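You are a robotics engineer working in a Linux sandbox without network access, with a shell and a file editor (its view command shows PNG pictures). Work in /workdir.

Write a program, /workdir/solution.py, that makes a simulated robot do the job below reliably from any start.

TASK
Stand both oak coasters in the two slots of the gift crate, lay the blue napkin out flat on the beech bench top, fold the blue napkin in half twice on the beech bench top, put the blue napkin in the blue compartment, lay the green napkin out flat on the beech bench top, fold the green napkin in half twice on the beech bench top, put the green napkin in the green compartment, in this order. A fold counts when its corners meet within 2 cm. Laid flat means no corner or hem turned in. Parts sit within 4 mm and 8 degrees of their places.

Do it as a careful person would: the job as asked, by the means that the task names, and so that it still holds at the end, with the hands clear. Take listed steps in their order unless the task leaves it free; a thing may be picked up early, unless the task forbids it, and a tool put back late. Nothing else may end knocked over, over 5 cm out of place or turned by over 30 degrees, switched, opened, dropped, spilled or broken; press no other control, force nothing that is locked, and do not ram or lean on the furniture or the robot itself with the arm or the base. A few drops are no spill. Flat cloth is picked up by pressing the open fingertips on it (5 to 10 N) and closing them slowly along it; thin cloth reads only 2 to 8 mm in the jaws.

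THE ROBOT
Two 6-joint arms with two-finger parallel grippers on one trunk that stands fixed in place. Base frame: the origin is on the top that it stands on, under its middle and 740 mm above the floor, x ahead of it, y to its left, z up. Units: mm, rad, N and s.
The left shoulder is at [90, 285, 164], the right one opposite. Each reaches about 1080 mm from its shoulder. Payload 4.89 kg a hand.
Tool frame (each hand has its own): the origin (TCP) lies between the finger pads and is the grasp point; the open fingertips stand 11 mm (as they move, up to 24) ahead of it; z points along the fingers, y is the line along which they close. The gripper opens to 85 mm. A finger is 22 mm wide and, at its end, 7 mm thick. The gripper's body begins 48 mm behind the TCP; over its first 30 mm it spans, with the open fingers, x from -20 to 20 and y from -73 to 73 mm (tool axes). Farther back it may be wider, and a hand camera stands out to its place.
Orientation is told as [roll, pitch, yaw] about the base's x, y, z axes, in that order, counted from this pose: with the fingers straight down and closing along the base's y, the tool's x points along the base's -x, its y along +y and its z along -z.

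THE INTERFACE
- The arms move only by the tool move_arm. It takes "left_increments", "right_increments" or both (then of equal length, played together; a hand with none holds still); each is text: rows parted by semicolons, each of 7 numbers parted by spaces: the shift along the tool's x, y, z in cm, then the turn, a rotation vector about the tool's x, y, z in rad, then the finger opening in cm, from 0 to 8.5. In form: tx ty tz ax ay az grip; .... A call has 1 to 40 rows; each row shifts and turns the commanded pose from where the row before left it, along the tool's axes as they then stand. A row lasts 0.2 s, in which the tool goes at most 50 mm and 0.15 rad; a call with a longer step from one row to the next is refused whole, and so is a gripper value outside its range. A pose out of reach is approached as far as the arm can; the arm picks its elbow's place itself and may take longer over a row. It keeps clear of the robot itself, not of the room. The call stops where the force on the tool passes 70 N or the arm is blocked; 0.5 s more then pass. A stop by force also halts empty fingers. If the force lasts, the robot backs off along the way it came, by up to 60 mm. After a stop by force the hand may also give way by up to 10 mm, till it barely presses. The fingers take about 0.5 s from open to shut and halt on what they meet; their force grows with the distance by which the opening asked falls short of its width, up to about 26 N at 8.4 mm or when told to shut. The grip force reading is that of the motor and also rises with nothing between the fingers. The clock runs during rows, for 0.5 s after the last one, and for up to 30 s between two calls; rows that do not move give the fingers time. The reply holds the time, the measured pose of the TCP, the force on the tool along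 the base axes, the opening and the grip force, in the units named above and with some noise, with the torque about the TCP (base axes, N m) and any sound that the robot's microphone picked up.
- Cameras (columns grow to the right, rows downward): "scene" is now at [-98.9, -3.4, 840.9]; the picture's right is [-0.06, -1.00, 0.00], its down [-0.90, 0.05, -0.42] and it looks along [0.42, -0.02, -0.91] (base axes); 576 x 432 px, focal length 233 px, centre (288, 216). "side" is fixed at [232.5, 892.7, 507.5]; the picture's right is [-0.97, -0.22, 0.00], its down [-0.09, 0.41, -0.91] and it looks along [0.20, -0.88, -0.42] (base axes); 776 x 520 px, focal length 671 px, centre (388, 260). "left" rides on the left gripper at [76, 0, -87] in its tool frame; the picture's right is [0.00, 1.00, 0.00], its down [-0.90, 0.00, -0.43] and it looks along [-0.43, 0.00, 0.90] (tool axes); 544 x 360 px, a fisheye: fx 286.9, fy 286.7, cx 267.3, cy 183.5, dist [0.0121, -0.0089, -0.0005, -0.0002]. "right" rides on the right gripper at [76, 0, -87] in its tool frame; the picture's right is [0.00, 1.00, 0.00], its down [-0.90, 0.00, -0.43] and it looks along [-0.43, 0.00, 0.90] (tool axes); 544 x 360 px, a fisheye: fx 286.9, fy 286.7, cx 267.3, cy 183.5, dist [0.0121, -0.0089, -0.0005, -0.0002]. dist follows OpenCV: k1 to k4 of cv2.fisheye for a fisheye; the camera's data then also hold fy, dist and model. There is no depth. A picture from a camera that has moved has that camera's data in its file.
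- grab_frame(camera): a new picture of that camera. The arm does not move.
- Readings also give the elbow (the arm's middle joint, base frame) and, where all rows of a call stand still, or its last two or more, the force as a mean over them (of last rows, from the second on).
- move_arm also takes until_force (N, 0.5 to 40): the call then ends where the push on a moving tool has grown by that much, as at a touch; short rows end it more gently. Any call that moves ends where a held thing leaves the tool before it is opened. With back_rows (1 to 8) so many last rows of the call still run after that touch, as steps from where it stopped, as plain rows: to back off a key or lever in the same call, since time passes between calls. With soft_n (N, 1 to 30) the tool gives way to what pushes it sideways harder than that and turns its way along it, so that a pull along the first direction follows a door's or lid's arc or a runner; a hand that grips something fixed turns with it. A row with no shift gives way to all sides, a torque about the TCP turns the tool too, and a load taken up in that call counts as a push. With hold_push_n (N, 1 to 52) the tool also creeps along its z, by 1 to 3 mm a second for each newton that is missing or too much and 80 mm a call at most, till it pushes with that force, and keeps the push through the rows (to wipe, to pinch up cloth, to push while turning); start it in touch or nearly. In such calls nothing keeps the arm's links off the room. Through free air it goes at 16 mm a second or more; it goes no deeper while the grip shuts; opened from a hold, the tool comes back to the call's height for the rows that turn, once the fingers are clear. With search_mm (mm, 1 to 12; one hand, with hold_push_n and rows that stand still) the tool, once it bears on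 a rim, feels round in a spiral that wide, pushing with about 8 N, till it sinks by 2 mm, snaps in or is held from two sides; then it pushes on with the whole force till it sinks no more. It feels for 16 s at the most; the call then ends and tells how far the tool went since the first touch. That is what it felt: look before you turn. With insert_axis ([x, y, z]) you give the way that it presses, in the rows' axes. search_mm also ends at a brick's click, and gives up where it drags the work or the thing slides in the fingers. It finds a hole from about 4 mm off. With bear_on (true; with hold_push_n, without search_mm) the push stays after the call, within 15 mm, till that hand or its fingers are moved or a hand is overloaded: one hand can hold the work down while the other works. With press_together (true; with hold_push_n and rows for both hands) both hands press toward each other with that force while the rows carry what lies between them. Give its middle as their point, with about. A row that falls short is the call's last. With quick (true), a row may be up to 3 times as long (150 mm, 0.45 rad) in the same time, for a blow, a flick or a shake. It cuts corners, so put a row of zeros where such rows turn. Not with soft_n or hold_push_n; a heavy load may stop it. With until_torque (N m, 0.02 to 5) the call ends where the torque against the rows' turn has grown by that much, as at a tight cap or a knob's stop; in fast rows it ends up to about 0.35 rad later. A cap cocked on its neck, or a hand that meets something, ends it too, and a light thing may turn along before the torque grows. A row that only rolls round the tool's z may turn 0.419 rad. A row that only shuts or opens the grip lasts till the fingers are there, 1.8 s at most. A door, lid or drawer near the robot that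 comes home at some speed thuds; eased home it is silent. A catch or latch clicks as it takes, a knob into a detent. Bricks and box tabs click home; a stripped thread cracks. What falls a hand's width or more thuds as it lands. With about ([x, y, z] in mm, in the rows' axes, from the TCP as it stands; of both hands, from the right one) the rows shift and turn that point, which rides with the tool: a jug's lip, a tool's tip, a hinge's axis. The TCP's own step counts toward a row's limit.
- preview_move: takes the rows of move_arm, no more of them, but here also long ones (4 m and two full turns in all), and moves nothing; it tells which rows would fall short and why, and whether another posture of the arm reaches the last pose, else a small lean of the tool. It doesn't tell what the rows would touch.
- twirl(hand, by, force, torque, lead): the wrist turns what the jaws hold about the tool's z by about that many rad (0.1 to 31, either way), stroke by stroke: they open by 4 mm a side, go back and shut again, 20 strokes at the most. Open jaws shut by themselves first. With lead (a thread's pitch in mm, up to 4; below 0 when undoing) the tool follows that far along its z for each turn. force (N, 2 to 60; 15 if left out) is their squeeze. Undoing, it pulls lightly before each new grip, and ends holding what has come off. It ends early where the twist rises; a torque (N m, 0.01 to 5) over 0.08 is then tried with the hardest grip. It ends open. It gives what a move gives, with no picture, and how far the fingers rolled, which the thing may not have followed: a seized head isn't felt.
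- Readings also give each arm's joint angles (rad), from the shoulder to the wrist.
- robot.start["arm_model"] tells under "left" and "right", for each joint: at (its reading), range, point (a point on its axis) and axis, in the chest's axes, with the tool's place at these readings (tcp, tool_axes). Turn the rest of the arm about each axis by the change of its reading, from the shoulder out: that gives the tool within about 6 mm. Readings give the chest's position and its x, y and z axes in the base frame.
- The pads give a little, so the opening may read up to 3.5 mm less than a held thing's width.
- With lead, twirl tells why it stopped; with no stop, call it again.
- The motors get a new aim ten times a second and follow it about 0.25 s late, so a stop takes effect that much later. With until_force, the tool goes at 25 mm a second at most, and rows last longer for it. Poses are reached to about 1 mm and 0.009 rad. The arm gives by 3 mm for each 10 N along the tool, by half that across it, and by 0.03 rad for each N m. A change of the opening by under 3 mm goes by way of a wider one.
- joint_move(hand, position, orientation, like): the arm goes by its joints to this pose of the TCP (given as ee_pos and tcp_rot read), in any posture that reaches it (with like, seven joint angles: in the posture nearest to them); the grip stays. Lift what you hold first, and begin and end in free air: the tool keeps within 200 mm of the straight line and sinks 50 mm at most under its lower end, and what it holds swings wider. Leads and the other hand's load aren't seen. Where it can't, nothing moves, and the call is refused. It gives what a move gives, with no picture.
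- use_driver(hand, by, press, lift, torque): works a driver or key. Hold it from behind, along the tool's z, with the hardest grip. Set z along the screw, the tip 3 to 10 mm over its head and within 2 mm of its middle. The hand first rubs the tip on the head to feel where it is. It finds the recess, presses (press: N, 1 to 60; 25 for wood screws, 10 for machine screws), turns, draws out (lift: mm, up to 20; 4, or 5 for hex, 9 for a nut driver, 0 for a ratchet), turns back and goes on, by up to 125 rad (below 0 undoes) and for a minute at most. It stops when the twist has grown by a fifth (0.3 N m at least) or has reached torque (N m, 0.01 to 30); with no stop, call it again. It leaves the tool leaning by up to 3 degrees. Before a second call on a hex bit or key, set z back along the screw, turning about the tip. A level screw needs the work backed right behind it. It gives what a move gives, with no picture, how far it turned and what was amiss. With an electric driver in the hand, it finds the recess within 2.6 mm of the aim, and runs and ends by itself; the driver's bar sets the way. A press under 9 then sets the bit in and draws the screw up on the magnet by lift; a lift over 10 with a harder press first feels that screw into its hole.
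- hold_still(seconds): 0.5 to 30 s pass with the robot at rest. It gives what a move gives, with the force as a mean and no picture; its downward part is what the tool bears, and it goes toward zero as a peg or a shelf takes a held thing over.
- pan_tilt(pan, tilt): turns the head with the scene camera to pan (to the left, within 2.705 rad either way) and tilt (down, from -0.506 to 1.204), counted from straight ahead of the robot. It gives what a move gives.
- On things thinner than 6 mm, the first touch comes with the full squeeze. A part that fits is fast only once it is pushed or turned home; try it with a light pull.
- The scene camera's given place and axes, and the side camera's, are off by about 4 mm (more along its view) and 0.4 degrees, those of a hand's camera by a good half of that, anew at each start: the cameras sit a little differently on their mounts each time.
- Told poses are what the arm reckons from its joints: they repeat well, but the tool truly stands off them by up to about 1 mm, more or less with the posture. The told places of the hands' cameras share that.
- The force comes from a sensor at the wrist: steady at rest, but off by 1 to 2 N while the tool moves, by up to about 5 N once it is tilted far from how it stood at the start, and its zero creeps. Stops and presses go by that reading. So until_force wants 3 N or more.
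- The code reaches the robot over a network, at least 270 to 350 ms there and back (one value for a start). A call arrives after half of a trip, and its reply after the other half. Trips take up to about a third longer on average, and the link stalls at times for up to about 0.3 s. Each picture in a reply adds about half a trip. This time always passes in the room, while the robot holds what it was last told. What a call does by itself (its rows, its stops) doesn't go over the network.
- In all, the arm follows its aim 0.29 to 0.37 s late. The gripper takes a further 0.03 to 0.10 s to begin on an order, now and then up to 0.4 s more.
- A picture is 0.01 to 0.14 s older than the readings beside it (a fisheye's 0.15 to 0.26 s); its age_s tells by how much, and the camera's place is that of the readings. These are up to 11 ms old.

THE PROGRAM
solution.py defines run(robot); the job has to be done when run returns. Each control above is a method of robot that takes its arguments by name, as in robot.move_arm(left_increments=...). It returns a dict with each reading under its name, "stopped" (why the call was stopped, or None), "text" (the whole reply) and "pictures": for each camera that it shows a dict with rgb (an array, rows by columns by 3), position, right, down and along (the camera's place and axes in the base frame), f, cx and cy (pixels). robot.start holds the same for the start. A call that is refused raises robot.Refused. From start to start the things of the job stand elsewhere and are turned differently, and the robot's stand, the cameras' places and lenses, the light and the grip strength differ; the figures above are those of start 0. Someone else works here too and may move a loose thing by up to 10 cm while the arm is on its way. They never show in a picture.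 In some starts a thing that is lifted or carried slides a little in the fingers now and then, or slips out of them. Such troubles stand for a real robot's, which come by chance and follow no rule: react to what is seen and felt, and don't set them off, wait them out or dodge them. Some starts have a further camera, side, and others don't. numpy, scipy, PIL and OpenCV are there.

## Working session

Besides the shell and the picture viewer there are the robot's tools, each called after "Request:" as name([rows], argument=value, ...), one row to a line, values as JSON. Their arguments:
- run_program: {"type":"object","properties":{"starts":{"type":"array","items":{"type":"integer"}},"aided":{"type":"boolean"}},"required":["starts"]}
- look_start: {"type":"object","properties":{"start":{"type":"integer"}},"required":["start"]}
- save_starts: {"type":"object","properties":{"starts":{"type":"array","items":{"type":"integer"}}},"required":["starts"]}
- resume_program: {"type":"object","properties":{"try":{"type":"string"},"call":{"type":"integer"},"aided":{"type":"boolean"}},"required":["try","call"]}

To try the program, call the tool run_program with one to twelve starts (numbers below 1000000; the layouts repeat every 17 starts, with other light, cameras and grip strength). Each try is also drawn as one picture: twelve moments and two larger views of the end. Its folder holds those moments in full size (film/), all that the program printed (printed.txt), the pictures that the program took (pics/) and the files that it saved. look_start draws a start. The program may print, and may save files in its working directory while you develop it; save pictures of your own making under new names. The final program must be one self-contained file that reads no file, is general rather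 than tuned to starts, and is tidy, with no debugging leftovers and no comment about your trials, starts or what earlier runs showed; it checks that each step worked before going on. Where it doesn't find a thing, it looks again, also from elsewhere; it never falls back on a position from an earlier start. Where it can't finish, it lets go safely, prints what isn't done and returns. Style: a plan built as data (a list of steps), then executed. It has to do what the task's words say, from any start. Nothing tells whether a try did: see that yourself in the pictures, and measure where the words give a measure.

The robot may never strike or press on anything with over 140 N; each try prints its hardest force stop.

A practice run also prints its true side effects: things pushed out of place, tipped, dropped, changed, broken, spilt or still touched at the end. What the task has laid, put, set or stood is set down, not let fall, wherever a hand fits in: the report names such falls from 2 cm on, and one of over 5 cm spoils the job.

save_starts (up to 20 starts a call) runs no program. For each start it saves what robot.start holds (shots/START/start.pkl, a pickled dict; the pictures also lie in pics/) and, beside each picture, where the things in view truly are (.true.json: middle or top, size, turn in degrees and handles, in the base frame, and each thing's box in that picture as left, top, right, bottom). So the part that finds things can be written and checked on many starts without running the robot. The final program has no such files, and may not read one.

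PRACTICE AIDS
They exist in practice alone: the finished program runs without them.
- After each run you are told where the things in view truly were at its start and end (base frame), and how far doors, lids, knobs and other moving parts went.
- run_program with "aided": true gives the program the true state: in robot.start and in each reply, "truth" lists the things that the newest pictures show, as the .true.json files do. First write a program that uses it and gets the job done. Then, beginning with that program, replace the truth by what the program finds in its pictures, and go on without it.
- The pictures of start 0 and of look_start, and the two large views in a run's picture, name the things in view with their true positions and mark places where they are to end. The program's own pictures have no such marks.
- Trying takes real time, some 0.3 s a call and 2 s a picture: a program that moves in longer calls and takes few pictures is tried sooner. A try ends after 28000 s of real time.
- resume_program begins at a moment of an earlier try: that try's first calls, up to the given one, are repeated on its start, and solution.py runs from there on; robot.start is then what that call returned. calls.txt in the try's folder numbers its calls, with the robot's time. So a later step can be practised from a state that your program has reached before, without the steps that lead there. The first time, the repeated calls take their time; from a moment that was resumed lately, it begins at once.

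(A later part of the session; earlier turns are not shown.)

```bash
cd /workdir && wc -l src/*.py solution.py && cat solution.py
```

```text
  302 src/cloth.py
   56 src/dev.py
   60 src/exp_hang.py
   57 src/geo.py
   38 src/kin.py
  103 src/motion.py
  158 src/sight.py
   26 solution.py
  800 total
import sys,os; sys.path.insert(0,'/workdir/src')
from dev import *
from cloth import *
import traceback
def run(robot):
    A=Hands(robot); st=start_no()
    VAR.update(pinch=st%3,slide=[0,1][st//3%2])
    colour,h=('green','left') if st%4 else ('blue','right')
    log(VAR,colour)
    cy=thing(A.reply,'plywood gift crate')[0]['centre'][1]
    N=Napkin(A,colour,cy)
    c=np.array(nap(A.reply,colour)['centre'])
    A.route({h:Pose([c[0]-20,c[1],230],turned(0,0.2),85),OTHER[h]:N.parked(OTHER[h])})
    v=snap(A,h,'heap')
    o=min(patches(v,colour,8),key=lambda o:np.linalg.norm(o.middle-c[:2]))
    try:
        N.shake_out(h,o)
        for k in range(2):
            o=N.survey('left','laid%d'%k)
            hems=o.hems()
            log('area %.0f'%o.area,[(round(d,1),a.tip.round().tolist(),b.tip.round().tolist()) for d,a,b in hems])
            hems=[x for x in hems if abs(unit(x[1].tip-x[2].tip)[1])>0.6]
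            if k==1 or not hems or hems[0][0]>8: break
            N.lay_flat(hems[0][1].tip,hems[0][2].tip)
    except Exception:
        log(traceback.format_exc())
```

```bash
cd /workdir && cat src/geo.py src/motion.py src/dev.py
```

```text
import numpy as np, cv2, json
from PIL import Image
from scipy.spatial.transform import Rotation

class View:
    """A picture with its camera's place and lens."""

    def __init__(self, picture):
        self.rgb = np.ascontiguousarray(picture["rgb"])
        self.pos = np.array(picture["position"], float)
        axes = np.array([picture["right"], picture["down"], picture["along"]], float)
        u, _, vt = np.linalg.svd(axes)
        self.axes = u @ vt
        self.f = np.array([picture["f"], picture.get("fy", picture["f"])], float)
        self.c = np.array([picture["cx"], picture["cy"]], float)
        self.dist = np.array(picture["dist"], float) if picture.get("model") == "fisheye" else None

    def bend(self, theta):
        t2, k = theta * theta, self.dist
        return theta * (1 + t2 * (k[0] + t2 * (k[1] + t2 * (k[2] + t2 * k[3]))))

    def project(self, points):
        q = (np.asarray(points, float) - self.pos) @ self.axes.T
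        if self.dist is None:
            xy = q[..., :2] / np.maximum(q[..., 2:], 1e-3)
        else:
            r = np.maximum(np.linalg.norm(q[..., :2], axis=-1, keepdims=True), 1e-9)
            xy = q[..., :2] / r * self.bend(np.minimum(np.arctan2(r, q[..., 2:]), 1.5))
        return xy * self.f + self.c

    def rays(self, pixels):
        xy = (np.asarray(pixels, float) - self.c) / self.f
        if self.dist is None:
            d = np.concatenate([xy, np.ones_like(xy[..., :1])], -1)
        else:
            r = np.maximum(np.linalg.norm(xy, axis=-1, keepdims=True), 1e-9)
            theta = r.copy()
            for _ in range(6):
                theta += r - self.bend(theta)
            d = np.concatenate([xy / r * np.sin(theta), np.cos(theta)], -1)
        d = d @ self.axes
        return d / np.linalg.norm(d, axis=-1, keepdims=True)

    def on_level(self, pixels, z):
        d = self.rays(pixels)
        return self.pos + d * ((z - self.pos[2]) / np.minimum(d[..., 2:], -1e-3))

def load(path):
    path=path[:-4] if path.endswith('.png') else path
    d=json.load(open(path+'.json')); d['rgb']=np.array(Image.open(path+'.png').convert('RGB'))
    return View(d)

def ortho(v,x0,x1,y0,y1,z,res=1.0,img=None):
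    xs=np.arange(x1,x0,-res); ys=np.arange(y1,y0,-res)
    X,Y=np.meshgrid(xs,ys,indexing='ij')
    p=v.project(np.stack([X,Y,np.full_like(X,z)],-1)).astype(np.float32)
    return cv2.remap(v.rgb if img is None else img,p[...,0],p[...,1],cv2.INTER_LINEAR)
import numpy as np
from scipy.spatial.transform import Rotation

HANDS = ("left", "right")
FINGERS_DOWN = np.diag([-1.0, 1.0, -1.0])
UP = np.array([0.0, 0.0, 1.0])


def turned(yaw=0.0, pitch=0.0, roll=0.0):
    """Tool axes for an orientation as the robot tells it."""
    return Rotation.from_euler("xyz", [roll, pitch, yaw]).as_matrix() @ FINGERS_DOWN


def turn_between(a, b):
    return Rotation.from_matrix(a.T @ b).as_rotvec()


class Pose:
    """A tool pose in the base frame with a finger opening in mm."""

    def __init__(self, pos, axes, grip):
        self.pos, self.axes, self.grip = np.array(pos, float), axes, float(grip)

    def but(self, pos=None, axes=None, grip=None, by=None, z=None):
        new = Pose(self.pos if pos is None else pos, self.axes if axes is None else axes,
                   self.grip if grip is None else grip)
        if by is not None:
            new.pos += by
        if z is not None:
            new.pos[2] = z
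        return new

    def toward(self, other, part):
        turn = Rotation.from_rotvec(turn_between(self.axes, other.axes) * part).as_matrix()
        return Pose(self.pos + (other.pos - self.pos) * part, self.axes @ turn,
                    self.grip + (other.grip - self.grip) * part)


class Arms:
    """Both arms, moved by absolute poses."""

    def __init__(self, robot):
        self.robot = robot
        self.reply = robot.start
        self.aim = {hand: self.measured(hand) for hand in HANDS}

    def measured(self, hand):
        roll, pitch, yaw = self.reply[hand + "_tcp_rot"]
        return Pose(self.reply[hand + "_ee_pos"], turned(yaw, pitch, roll), min(self.opening(hand), 85.0))

    def opening(self, hand):
        return self.reply[hand + "_opening"]

    def force(self, hand):
        return np.array(self.reply[hand + "_wrist_force"], float)

    @staticmethod
    def rows_text(start, poses):
        rows = []
        for pose in poses:
            shift = start.axes.T @ (pose.pos - start.pos) / 10
            values = [*shift, *turn_between(start.axes, pose.axes), np.clip(pose.grip / 10, 0, 8.5)]
            rows.append(" ".join(f"{v:.5f}" for v in values))
            start = pose
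        return ";".join(rows)

    def play(self, tracks, **options):
        """Sends one pose a row for each hand named; gives the reason of a stop, if any."""
        count = len(next(iter(tracks.values())))
        for first in range(0, count, 40):
            part = {hand: track[first:first + 40] for hand, track in tracks.items()}
            texts = {hand + "_increments": self.rows_text(self.aim[hand], part[hand]) for hand in part}
            self.reply = self.robot.move_arm(**texts, **options)
            for hand in part:
                self.aim[hand], now = part[hand][-1], self.measured(hand)
                astray = (np.linalg.norm(now.pos - self.aim[hand].pos) > 8
                          or np.linalg.norm(turn_between(now.axes, self.aim[hand].axes)) > 0.05)
                if self.reply["stopped"] or astray or "hold_push_n" in options:
                    self.aim[hand] = now.but(grip=self.aim[hand].grip)
            if self.reply["stopped"]:
                return self.reply["stopped"]
        return None

    def move(self, *legs, step=45.0, turn=0.14, grip_step=85.0, **options):
        """Goes through legs, each a dict of hand: pose, in rows of at most step mm."""
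        hands = [hand for hand in HANDS if any(hand in leg for leg in legs)]
        tracks = {hand: [] for hand in hands}
        last = dict(self.aim)
        for leg in legs:
            goal = {hand: leg.get(hand, last[hand]) for hand in hands}
            count = max(int(np.ceil(max(np.linalg.norm(goal[h].pos - last[h].pos) / step,
                                        np.linalg.norm(turn_between(last[h].axes, goal[h].axes)) / turn,
                                        abs(goal[h].grip - last[h].grip) / grip_step, 1e-6))) for h in hands)
            for hand in hands:
                tracks[hand] += [last[hand].toward(goal[hand], (i + 1) / count) for i in range(count)]
            last.update(goal)
        return self.play(tracks, **options)

    def go(self, hand, *poses, **options):
        return self.move(*[{hand: pose} for pose in poses], **options)

    def rest(self, seconds):
        self.reply = self.robot.hold_still(seconds=seconds)
import sys,time,json,pickle
import numpy as np
from geo import *
from motion import *
np.set_printoptions(precision=1,suppress=True,linewidth=200)
def thing(reply,name):
    return [t for t in reply.get('truth',[]) if t['name']==name]
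def nap(reply,name):
    t=thing(reply,name+' napkin')
    return t[0] if t else None
def show(A,tag,name='blue'):
    r=A.reply; t=nap(r,name)
    print(tag,'t',r['t'],'L',r['left_ee_pos'],r['left_opening'],r['left_wrist_force'],'R',r['right_ee_pos'],r['right_opening'],r['right_wrist_force'],r['stopped'])
    if t: print('     ',t['own_corners'],t['lies_open'],t['top_z'])
def grab(A,cam):
    q=A.robot.grab_frame(camera=cam)
    A.last_grab=q
    return View(q['pictures'][cam])
import os
T0=time.time()
def log(*a):
    with open('log.txt','a') as f: print('[%4.0f]'%(time.time()-T0),*a,file=f)
def start_no(): return int(os.getcwd().split('start')[-1].split('_')[0])
def show(A,tag,name='blue',hands=HANDS):
    r=A.reply; t=nap(r,name)
    s=' '.join('%s %s o%.1f f%s'%(h[0].upper(),r[h+'_ee_pos'],r[h+'_opening'],r[h+'_wrist_force']) for h in hands)
    log(tag,'t',r['t'],s,(r['stopped'] or '')[:70], '\n         %s %s %s'%(np.array(t['own_corners']).astype(int).tolist(),t['lies_open'],t['top_z']) if t else '')
NS=[0]
def snap(A,cam,tag):
    q=A.robot.grab_frame(camera=cam)
    NS[0]+=1
    os.makedirs('snaps',exist_ok=True)
    base='snaps/%03d_%s_%s'%(NS[0],tag,cam)
    p=q['pictures'][cam]
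    Image.fromarray(p['rgb']).save(base+'.png')
    d={k:(v.tolist() if hasattr(v,'tolist') else v) for k,v in p.items() if k!='rgb'}
    d['truth']=q.get('truth'); d['reply']={k:v for k,v in A.reply.items() if k not in('pictures','truth','text','arm_model')}
    json.dump(d,open(base+'.json','w'))
    return View(p)
def tip_ahead(g): return 11+np.sqrt(56.8**2-(g/2-5.4)**2)-43.0
def cloth_mask(rgb,name):
    f=cv2.GaussianBlur(rgb,(0,0),0.7).astype(float)+1
    r,g,b=f[...,0],f[...,1],f[...,2]
    if name=='blue': return (b>r*1.15)&(b>g*1.05)&(b>25)
    return (g>r*1.05)&(g>b*1.15)&(g>25)
def sil(v,name,near,z=3):
    m=ortho(v,0,720,-700,700,z,1.0,(cloth_mask(v.rgb,name)*255).astype(np.uint8))>127
    n,lab,st,ce=cv2.connectedComponentsWithStats(m.astype(np.uint8))
    best=None
    for i in range(1,n):
        if st[i,4]<1500: continue
        c=np.array([720-ce[i][1],700-ce[i][0]]); d=np.linalg.norm(c-near[:2])
        if best is None or d<best[0]: best=(d,i)
    r,c=np.nonzero(lab==best[1])
    return np.stack([720-r,700-c],1).astype(float)
def wrap(a,mid=0.0,per=np.pi): return (a-mid+per/2)%per-per/2+mid
```

```bash
cd /workdir && cat src/sight.py src/cloth.py
```

```text
import cv2
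import numpy as np
from geo import *
from motion import *

SIDE = 240.0


def unit(v):
    return v / max(np.linalg.norm(v), 1e-9)


def heading(angle):
    return np.array([np.cos(angle), np.sin(angle)])


def bearing(v):
    return float(np.arctan2(v[1], v[0]))


def cross(a, b):
    return a[..., 0] * b[..., 1] - a[..., 1] * b[..., 0]


def nearest_angle(angle, middle, period=2 * np.pi):
    return (angle - middle + period / 2) % period - period / 2 + middle


def colour_mask(view, colour, zoom=2):
    """Where a picture, enlarged by zoom, shows blue or green."""
    smooth = cv2.GaussianBlur(view.rgb.astype(np.float32), (0, 0), 0.7)
    r, g, b = cv2.split(cv2.resize(smooth, None, fx=zoom, fy=zoom, interpolation=cv2.INTER_LINEAR))
    if colour == "blue":
        mask = (b > 1.1 * r + 4) & (b > 1.03 * g + 2)
    else:
        mask = (g > r + 2) & (g > 1.12 * b + 3)
    return cv2.morphologyEx(mask.astype(np.uint8), cv2.MORPH_OPEN, np.ones((3, 3), np.uint8))


class Corner:
    """A convex corner of an outline: its tip, the way inward, its angle and how far it is from a crisp one."""

    def __init__(self, index, tip, inward, angle, flaw):
        self.index, self.tip, self.inward, self.angle, self.flaw = index, tip, inward, angle, flaw

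    def doubt(self):
        return abs(np.degrees(self.angle) - 88) / 12 + self.flaw / 2.5


class Outline:
    """The edge of a cloth on the bench, counter-clockwise in steps of 2 mm."""

    def __init__(self, points):
        if cross(points, np.roll(points, -1, 0)).sum() < 0:
            points = points[::-1]
        ring = np.vstack([points, points[:1]])
        for _ in range(2):
            ring[:-1] = (np.roll(ring[:-1], 1, 0) + ring[:-1] + np.roll(ring[:-1], -1, 0)) / 3
            ring[-1] = ring[0]
        way = np.r_[0, np.cumsum(np.linalg.norm(np.diff(ring, axis=0), axis=1))]
        marks = np.arange(0, way[-1], 2.0)
        self.points = np.stack([np.interp(marks, way, ring[:, k]) for k in range(2)], 1)
        moments = cv2.moments(self.points.astype(np.float32))
        self.area = moments["m00"]
        self.middle = np.array([moments["m10"], moments["m01"]]) / max(self.area, 1e-9)

    def stretch(self, first, last):
        count = len(self.points)
        return self.points[(first + np.arange((last - first) % count + 1)) % count]

    def depth(self, point):
        """How far a point lies inside (negative: outside)."""
        return cv2.pointPolygonTest(self.points.astype(np.float32), (float(point[0]), float(point[1])), True)

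    def corners(self, reach=16):
        p, count = self.points, len(self.points)
        back, on = np.roll(p, 9, 0) - p, np.roll(p, -9, 0) - p
        angles = np.arctan2(cross(on, back), (on * back).sum(1)) % (2 * np.pi)
        found = []
        for i in np.nonzero(angles < np.radians(145))[0]:
            if angles[i] > angles[np.arange(i - 8, i + 9) % count].min():
                continue
            arms = [fit_line(self.stretch(i - reach, i - 3)[::-1]), fit_line(self.stretch(i + 3, i + reach))]
            (a, u, rough_a), (b, v, rough_b) = arms
            if abs(cross(u, v)) < 0.2:
                continue
            meet = a + u * cross(b - a, v) / cross(u, v)
            blunt = np.linalg.norm(self.stretch(i - 4, i + 4) - meet, axis=1).min()
            found.append(Corner(i, meet if blunt < 6 else p[i], unit(u + v), np.arccos(np.clip(u @ v, -1, 1)),
                                max(blunt - 2, 0) + 2 * (rough_a + rough_b)))
        return found

    def hems(self):
        """Pairs of corners that a whole straight hem joins, the surest first."""
        corners, pairs = self.corners(), []
        for a in corners:
            for b in corners:
                length = np.linalg.norm(b.tip - a.tip)
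                if a is b or not SIDE - 30 < length < SIDE + 15:
                    continue
                along = (b.tip - a.tip) / length
                bow = np.abs(cross(along, self.stretch(a.index, b.index) - a.tip)).max()
                doubt = a.doubt() + b.doubt() + bow / 8 + abs(length - SIDE) / 10
                pairs.append((doubt, a, b))
        return sorted(pairs, key=lambda pair: pair[0])


def fit_line(points):
    """A point on the best line, its direction from first to last point, and the scatter about it."""
    middle = points.mean(0)
    _, spread, axes = np.linalg.svd(points - middle, full_matrices=False)
    return middle, axes[0] * np.sign(axes[0] @ (points[-1] - points[0]) + 1e-9), spread[1] / np.sqrt(len(points))


def patches(view, colour, z, smallest=2500):
    """Outlines of all patches of a colour, taken to lie at height z."""
    contours, _ = cv2.findContours(colour_mask(view, colour), cv2.RETR_EXTERNAL, cv2.CHAIN_APPROX_NONE)
    found = []
    for contour in contours:
        if len(contour) > 40:
            points = view.on_level((contour[:, 0] - 0.5) / 2, z)[:, :2]
            if np.abs(points).max() < 1200:
                found.append(Outline(points))
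    return [outline for outline in found if outline.area > smallest]


def hanging_mask(view, colour, hold):
    """The patch of a colour that hangs under the point hold."""
    mask = colour_mask(view, colour, zoom=1)
    count, labels = cv2.connectedComponents(mask)
    side, drop = np.meshgrid(np.arange(-45, 46, 5.0), np.arange(10, 150, 5.0))
    across = unit(np.cross(hold - view.pos, UP))
    probes = np.round(view.project(hold + side.reshape(-1, 1) * across - drop.reshape(-1, 1) * UP)).astype(int)
    probes = probes[(probes >= 0).all(1) & (probes < mask.shape[::-1]).all(1)]
    votes = np.bincount(labels[probes[:, 1], probes[:, 0]], minlength=count)
    votes[0] = 0
    return (labels == votes.argmax()).astype(np.uint8) if votes.max() > 20 else None


def hanging_length(view, mask, hold):
    rays = view.rays(np.stack([columns, rows], 1))
    ahead = unit((hold - view.pos) * [1, 1, 0])
    return hold[2] - (view.pos[2] + rays[:, 2] * ((hold - view.pos) @ ahead) / (rays @ ahead)).min()


def carve(shots, length):
    """Points that all silhouettes allow, from the hold and in axes that turn with the holding hand."""
    span = np.arange(-140, 141, 4.0)
    grid = np.stack(np.meshgrid(span, span, -np.arange(length - 140, length + 41, 4.0), indexing="ij"), -1)
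    points = grid.reshape(-1, 3)
    for view, mask, hold, yaw in shots:
        wide = cv2.dilate(mask, cv2.getStructuringElement(cv2.MORPH_RECT, (9, 3)))
        spin = Rotation.from_euler("z", yaw).as_matrix()
        pixels = np.round(view.project(hold + points @ spin.T)).astype(int)
        pixels = np.clip(pixels, 0, np.array(mask.shape[::-1]) - 1)
        points = points[wide[pixels[:, 1], pixels[:, 0]] > 0]
    return points
import numpy as np
from sight import *
from dev import log, show, snap, nap, thing

OUTWARD = {"left": 1.0, "right": -1.0}
OTHER = {"left": "right", "right": "left"}
TIP = 24.0
VAR = {}


def tip_ahead(opening):
    """How far the fingertips stand ahead of the TCP."""
    return np.sqrt(56.8 ** 2 - (opening / 2 - 5.4) ** 2) - 32.0


def yaw_of(pose):
    return bearing(-pose.axes[:, 0])


def eased(count):
    t = np.linspace(0, 1, count + 1)[1:]
    return t * t * (3 - 2 * t)


class Hands(Arms):
    def yaw(self, hand):
        """The tool's yaw, unwrapped to lie within the wrist's range."""
        return nearest_angle(yaw_of(self.aim[hand]), self.mid_yaw(hand, self.aim[hand].pos))

    @staticmethod
    def mid_yaw(hand, pos):
        """The yaw at which the last wrist joint is in the middle of its range, with the tool upright at pos."""
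        out = OUTWARD[hand]
        reach = np.array(pos[:2]) - [60.0, 420.0 * out]
        return bearing(reach) + out * np.arcsin(min(127.0 / np.linalg.norm(reach), 1.0))

    def glide(self, goals, yaws=None, step=45.0, turn=0.14, via=None, **options):
        """One move that starts and ends gently; yaws gives the way round for tools that turn far."""
        tracks = self.tracks(goals, yaws, step, turn)
        return self.play(tracks, **options)

    def tracks(self, goals, yaws=None, step=45.0, turn=0.14, start=None):
        start = start or self.aim
        spins, count = {}, 2
        for hand, goal in goals.items():
            first = nearest_angle(yaw_of(start[hand]), self.mid_yaw(hand, start[hand].pos))
            last = nearest_angle(yaw_of(goal), self.mid_yaw(hand, goal.pos))
            level = goal.but(axes=Rotation.from_euler("z", first - last).as_matrix() @ goal.axes)
            spins[hand] = (level, last - first)
            angle = np.hypot(last - first, np.linalg.norm(turn_between(start[hand].axes, level.axes)))
            count = max(count, np.linalg.norm(goal.pos - start[hand].pos) / step, angle / turn)
        parts = ramp(count)
        return {hand: [spun(start[hand].toward(level, t), spin * t) for t in parts]
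                for hand, (level, spin) in spins.items()}

    def route(self, *legs, step=45.0, turn=0.14, **options):
        hands = [hand for hand in HANDS if any(hand in leg for leg in legs)]
        last, whole = dict(self.aim), {hand: [] for hand in hands}
        for leg in legs:
            part = self.tracks({hand: leg.get(hand, last[hand]) for hand in hands}, None, step, turn, last)
            for hand in hands:
                whole[hand] += part[hand]
                last[hand] = part[hand][-1]
        return self.play(whole, **options)


def spun(pose, angle):
    return pose.but(axes=Rotation.from_euler("z", angle).as_matrix() @ pose.axes)


def ramp(rows):
    """Parts of a way, for a move that speeds up and slows down and needs so many rows at full speed."""
    speeds = np.ones(int(np.ceil(rows)) + 1)
    speeds[[0, -1]] = 0.5
    return np.cumsum(speeds) / speeds.sum()


class Napkin:
    def __init__(self, arms, colour, crate_y):
        self.arms, self.colour, self.crate_y = arms, colour, crate_y
        self.y0 = 0.3 * crate_y

    def say(self, tag, hands=HANDS):
        show(self.arms, tag, self.colour, hands)

    def parked(self, hand):
        return Pose([330, 290 * OUTWARD[hand], 300], turned(-0.8 * OUTWARD[hand]), 85)

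    def survey(self, hand, tag, z=2.0, height=270):
        arms = self.arms
        arms.route({hand: Pose([300, self.y0, height], turned(0, 0.3), 85), OTHER[hand]: self.parked(OTHER[hand])})
        view = snap(arms, hand, tag)
        found = [o for o in patches(view, self.colour, z) if o.middle[0] < 390 and abs(o.middle[1] - self.y0) < 280]
        self.say(tag, [hand])
        return max(found, key=lambda o: o.area) if found else None

    def pinch(self, grips, opening=45.0, slide=0.0):
        """Grips: hand -> (point on the bench, direction inward along which the fingers close, yaw)."""
        arms = self.arms
        near = {h: Pose([*p, tip_ahead(opening) + 4], turned(yaw), opening) for h, (p, _, yaw) in grips.items()}
        arms.route({h: pose.but(z=min(max(arms.aim[h].pos[2], 100), 140)) for h, pose in near.items()},
                   {h: pose.but(z=pose.pos[2] + 12) for h, pose in near.items()})
        self.say("near", grips)
        mode = VAR.get("pinch", 0)
        gaps = np.linspace(opening, 0, 7)
        def track(h, sink):
            rows = []
            for i, gap in enumerate(gaps):
                shift = np.r_[grips[h][1] * slide * (opening - gap) / 2, 0] + near[h].axes[:, 0] * (1.2 * (i % 2) if mode != 2 else 0)
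                rows.append(near[h].but(grip=gap, by=shift, z=tip_ahead(gap) + sink))
            return rows + [rows[-1].but(by=near[h].axes[:, 0] * 1.2), rows[-1]]
        if mode == 0:
            arms.play({h: [near[h].but(z=near[h].pos[2] + 5), near[h], near[h].but(z=near[h].pos[2] - 3), track(h, -1.0)[0]] + track(h, -1.0)[1:] for h in near})
        else:
            arms.move({h: pose.but(z=pose.pos[2] - 2) for h, pose in near.items()}, step=7)
            if mode == 1:
                arms.play({h: track(h, 2.0) for h in near}, hold_push_n=7)
            else:
                arms.play({h: [track(h, 2.0)[k] for k in (0, 0, 3, 6)] for h in near}, hold_push_n=7)
        self.say("pinched mode %d" % mode, grips)
        return all(arms.opening(h) > 0.3 for h in grips)

    def pick(self, hand, outline):
        """Pinches the most corner-like tip of the outline."""
        best = None
        for corner in outline.corners():
            for rank, (inset, turn) in enumerate([(15, np.pi / 2), (20, 0.0)]):
                point = corner.tip + corner.inward * inset
                yaw = nearest_angle(bearing(corner.inward) + turn, self.arms.mid_yaw(hand, point), np.pi)
                axes = turned(yaw)
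                feet = [point + axes[:2, 0] * a + axes[:2, 1] * b for a in (-12, 12) for b in (-31, 31)]
                clear = min(max(abs(f[0] - 475) - 90, abs(f[1] - self.crate_y) - 198) for f in feet)
                if clear < 5 or np.linalg.norm(point - [60, 420 * OUTWARD[hand]]) < 265:
                    continue
                cost = corner.doubt() + 0.5 * rank
                if best is None or cost < best[0]:
                    best = (cost, point, corner.inward, yaw)
        log("pick", best)
        return self.pinch({hand: best[1:]})

    def hang_place(self, holder):
        return np.array([345.0, 160.0 * OUTWARD[holder]])

    def lookout(self, taker):
        place = self.hang_place(OTHER[taker])
        yaw = -1.08 * OUTWARD[taker]
        return Pose([*(place - 165 * heading(yaw)), 265], turned(yaw, -1.15), 85)

    def fingertips(self, hand):
        pose = self.arms.measured(hand)
        return pose.pos + pose.axes[:, 2] * TIP

    def hang(self, holder):
        """Holds the napkin up in front of the other hand."""
        arms, taker = self.arms, OTHER[holder]
        now, place = arms.aim[holder], self.hang_place(holder)
        yaw = np.clip(arms.yaw(holder), arms.mid_yaw(holder, place) - 2.7, arms.mid_yaw(holder, place) + 2.7)
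        high = Pose([*place, 530], turned(yaw), 0)
        look = self.lookout(taker)
        half = Pose((self.parked(taker).pos + look.pos) / 2 + [60, -60 * OUTWARD[taker], 0], turned(yaw_of(look), -0.5), 85)
        if now.pos[2] < 200:
            arms.route({holder: now.but(z=380), taker: half}, {holder: high, taker: look})
        else:
            arms.route({holder: high, taker: look})
        self.say("hang")

    def scan(self, holder):
        arms, taker = self.arms, OTHER[holder]
        shots, length = [], None
        first, middle = arms.yaw(holder), arms.mid_yaw(holder, arms.aim[holder].pos)
        way = 1.0 if first < middle else -1.0
        for k in range(4):
            if k:
                z = (185 if length > 285 else 230) + length + TIP
                arms.route({holder: arms.aim[holder].but(z=z, axes=turned(first + way * k * np.pi / 4))}, turn=0.145, step=30)
            else:
                arms.rest(0.8)
            view = snap(arms, taker, "scan%d" % k)
            hold = self.fingertips(holder)
            mask = hanging_mask(view, self.colour, hold)
            if mask is None:
                return None
            if length is None:
                length = hanging_length(view, mask, hold)
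            shots.append((view, mask, hold, yaw_of(arms.measured(holder))))
        return carve(shots, length)

    def take(self, holder, body, rise, bite):
        """The other hand takes the hanging napkin by its edge, so far above its lowest tip."""
        arms, taker = self.arms, OTHER[holder]
        low = body[:, 2].min()
        tip = body[body[:, 2] < low + 6]
        tip = tip[np.linalg.norm(tip - tip[tip[:, 2].argmin()], axis=1) < 25].mean(0)
        cut = body[(np.abs(body[:, 2] - low - rise) < 4.5) & (np.linalg.norm(body[:, :2] - tip[:2], axis=1) < 1.3 * rise + 15), :2]
        upper = body[(np.abs(body[:, 2] - low - max(rise, 40)) < 4.5) & (np.linalg.norm(body[:, :2] - tip[:2], axis=1) < 1.3 * max(rise, 40) + 15), :2]
        _, axis, _ = fit_line(upper)
        spine = tip[:2] * (1 + rise / low)
        look = self.lookout(taker)
        ahead = heading(yaw_of(look))
        middle, now = arms.mid_yaw(holder, arms.aim[holder].pos), arms.yaw(holder)
        options = []
        for out in (axis, -axis):
            reach = (cut - spine) @ out
            edge = cut[reach > reach.max() - bite].mean(0)
            edge += out * (reach.max() - 4 - (edge - spine) @ out)
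            yaw = nearest_angle(bearing(-ahead) - bearing(out), middle)
            cost = abs(yaw - now) * 8 - (min(reach.max(), 65) if rise > 40 else 0) + 1000 * (abs(yaw - middle) > 2.9)
            options.append((cost, yaw, edge - out * bite, reach.max()))
        _, yaw, spot, reach = min(options, key=lambda o: o[0])
        log("take: length %.0f tip" % -low, tip, "reach", [o[3] for o in options], "spot", spot, "yaw %.2f" % yaw)
        t = nap(arms.reply, self.colour)
        log("   true corners in holder frame", ((np.array(t["own_corners"]) - self.fingertips(holder)) @ Rotation.from_euler("z", now).as_matrix()).round().tolist())
        hold = arms.aim[holder].but(axes=turned(yaw))
        target = hold.pos - TIP * UP + Rotation.from_euler("z", yaw).as_matrix() @ np.r_[spot, low + rise]
        grip = look.but(pos=target - look.axes[:, 2] * (TIP - 4))
        ready = grip.but(pos=look.pos + (grip.pos - look.pos) - np.r_[ahead, 0] * ((grip.pos - look.pos)[:2] @ ahead))
        arms.route({holder: hold, taker: ready})
        arms.route({taker: grip}, step=25)
        snap(arms, taker, "reach")
        arms.go(taker, grip.but(grip=0))
        self.say("taken")
        return arms.opening(taker) > 0.3

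    def spread(self, holder, slack, z):
        """Brings both hands level, the napkin hanging between them."""
        arms, taker = self.arms, OTHER[holder]
        a, b = self.fingertips(holder), self.fingertips(taker)
        length = np.linalg.norm(a - b) - slack
        swing = -np.pi / 2 * OUTWARD[taker] - yaw_of(self.lookout(taker))
        middle = arms.mid_yaw(holder, [250, length / 2 * OUTWARD[holder]])
        yaw = np.clip(arms.yaw(holder) + swing, middle - 2.6, middle + 2.6)
        ends = {holder: Pose([260, self.y0 + length / 2 * OUTWARD[holder], z], turned(yaw), 0),
                taker: Pose([260, self.y0 + length / 2 * OUTWARD[taker], z], turned(-np.pi / 2 * OUTWARD[taker]), 0)}
        tracks = arms.tracks(ends, step=35, turn=0.12)
        arms.play(tracks)
        self.say("spread %.0f" % length)
        return length

    def hand_over(self, holder):
        arms, taker = self.arms, OTHER[holder]
        self.spread(holder, 70, 400)
        now = arms.aim[holder]
        arms.route({holder: now.but(grip=70, by=[0, 0, 3])}, {holder: now.but(grip=85, by=[0, 90 * OUTWARD[holder], 40])})
        self.say("let go")
        look, now = self.lookout(holder), arms.aim[holder]
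        place = self.hang_place(taker)
        arms.route({taker: arms.aim[taker].but(pos=[*place, 530]), holder: Pose([340, 120 * OUTWARD[holder], 300], turned(yaw_of(look), -0.3), 85)})

    def lay(self, drop, start, end):
        """Draws the napkin that hangs from both hands toward the robot on to the bench, and lets go."""
        arms = self.arms
        def at(x, z, grip=0):
            return {h: arms.aim[h].but(pos=[x, arms.aim[h].pos[1], z + TIP], grip=grip) for h in HANDS}
        arms.route(at(start, drop + 45), step=35)
        self.say("curtain")
        snap(arms, "scene", "curtain")
        arms.move(at(start - 15, drop + 5), at(start - 70, drop - 20), at(end + 25, 35), at(end, 8), step=18)
        self.say("down")
        arms.move(at(end - 3, 9, 30), at(end - 6, 10, 40), at(end - 30, 12, 40), at(end - 30, 40, 40), step=10)
        arms.route(at(end, 130, 60))

    def shake_out(self, hand, outline):
        arms = self.arms
        if not self.pick(hand, outline):
            arms.route({hand: arms.aim[hand].but(z=150, grip=85)})
            return False
        for turn in range(3):
            self.hang(hand)
            body = self.scan(hand)
            if body is None or not len(body):
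                log("LOST")
                return False
            by_corner = -body[:, 2].min() > 285 or turn == 2
            if not self.take(hand, body, 75 if by_corner else 22, 25 if by_corner else 30):
                log("MISSED")
                arms.route({OTHER[hand]: self.lookout(OTHER[hand])})
                continue
            if by_corner:
                self.spread(hand, 5, 300)
                self.lay(195, 365, 115)
                return True
            self.hand_over(hand)
            hand = OTHER[hand]
        return False

    def hem_grips(self, a, b, inset=16.0, depth=12.0):
        along = unit(b - a)
        inward = np.array([-along[1], along[0]])
        ends = sorted([(a, along), (b, -along)], key=lambda e: -e[0][1])
        return {h: (tip + way * inset + inward * depth, inward, bearing(way)) for h, (tip, way) in zip(HANDS, ends)}

    def lay_flat(self, a, b):
        arms = self.arms
        grips = self.hem_grips(a, b)
        if not self.pinch(grips, slide=VAR.get("slide", 0)):
            log("HEM PINCH FAILED")
        for h in HANDS:
            snap(arms, h, "hem")
        span = np.linalg.norm(grips["left"][0] - grips["right"][0])
        lift = {h: arms.aim[h].but(by=np.r_[grips[h][1] * 40, 220]) for h in HANDS}
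        arms.route(lift, {h: Pose([300, self.y0 + OUTWARD[h] * span / 2, 330], turned(-np.pi / 2 * OUTWARD[h]), 0) for h in HANDS}, step=35)
        self.lay(SIDE - 25, 385, 120)
```

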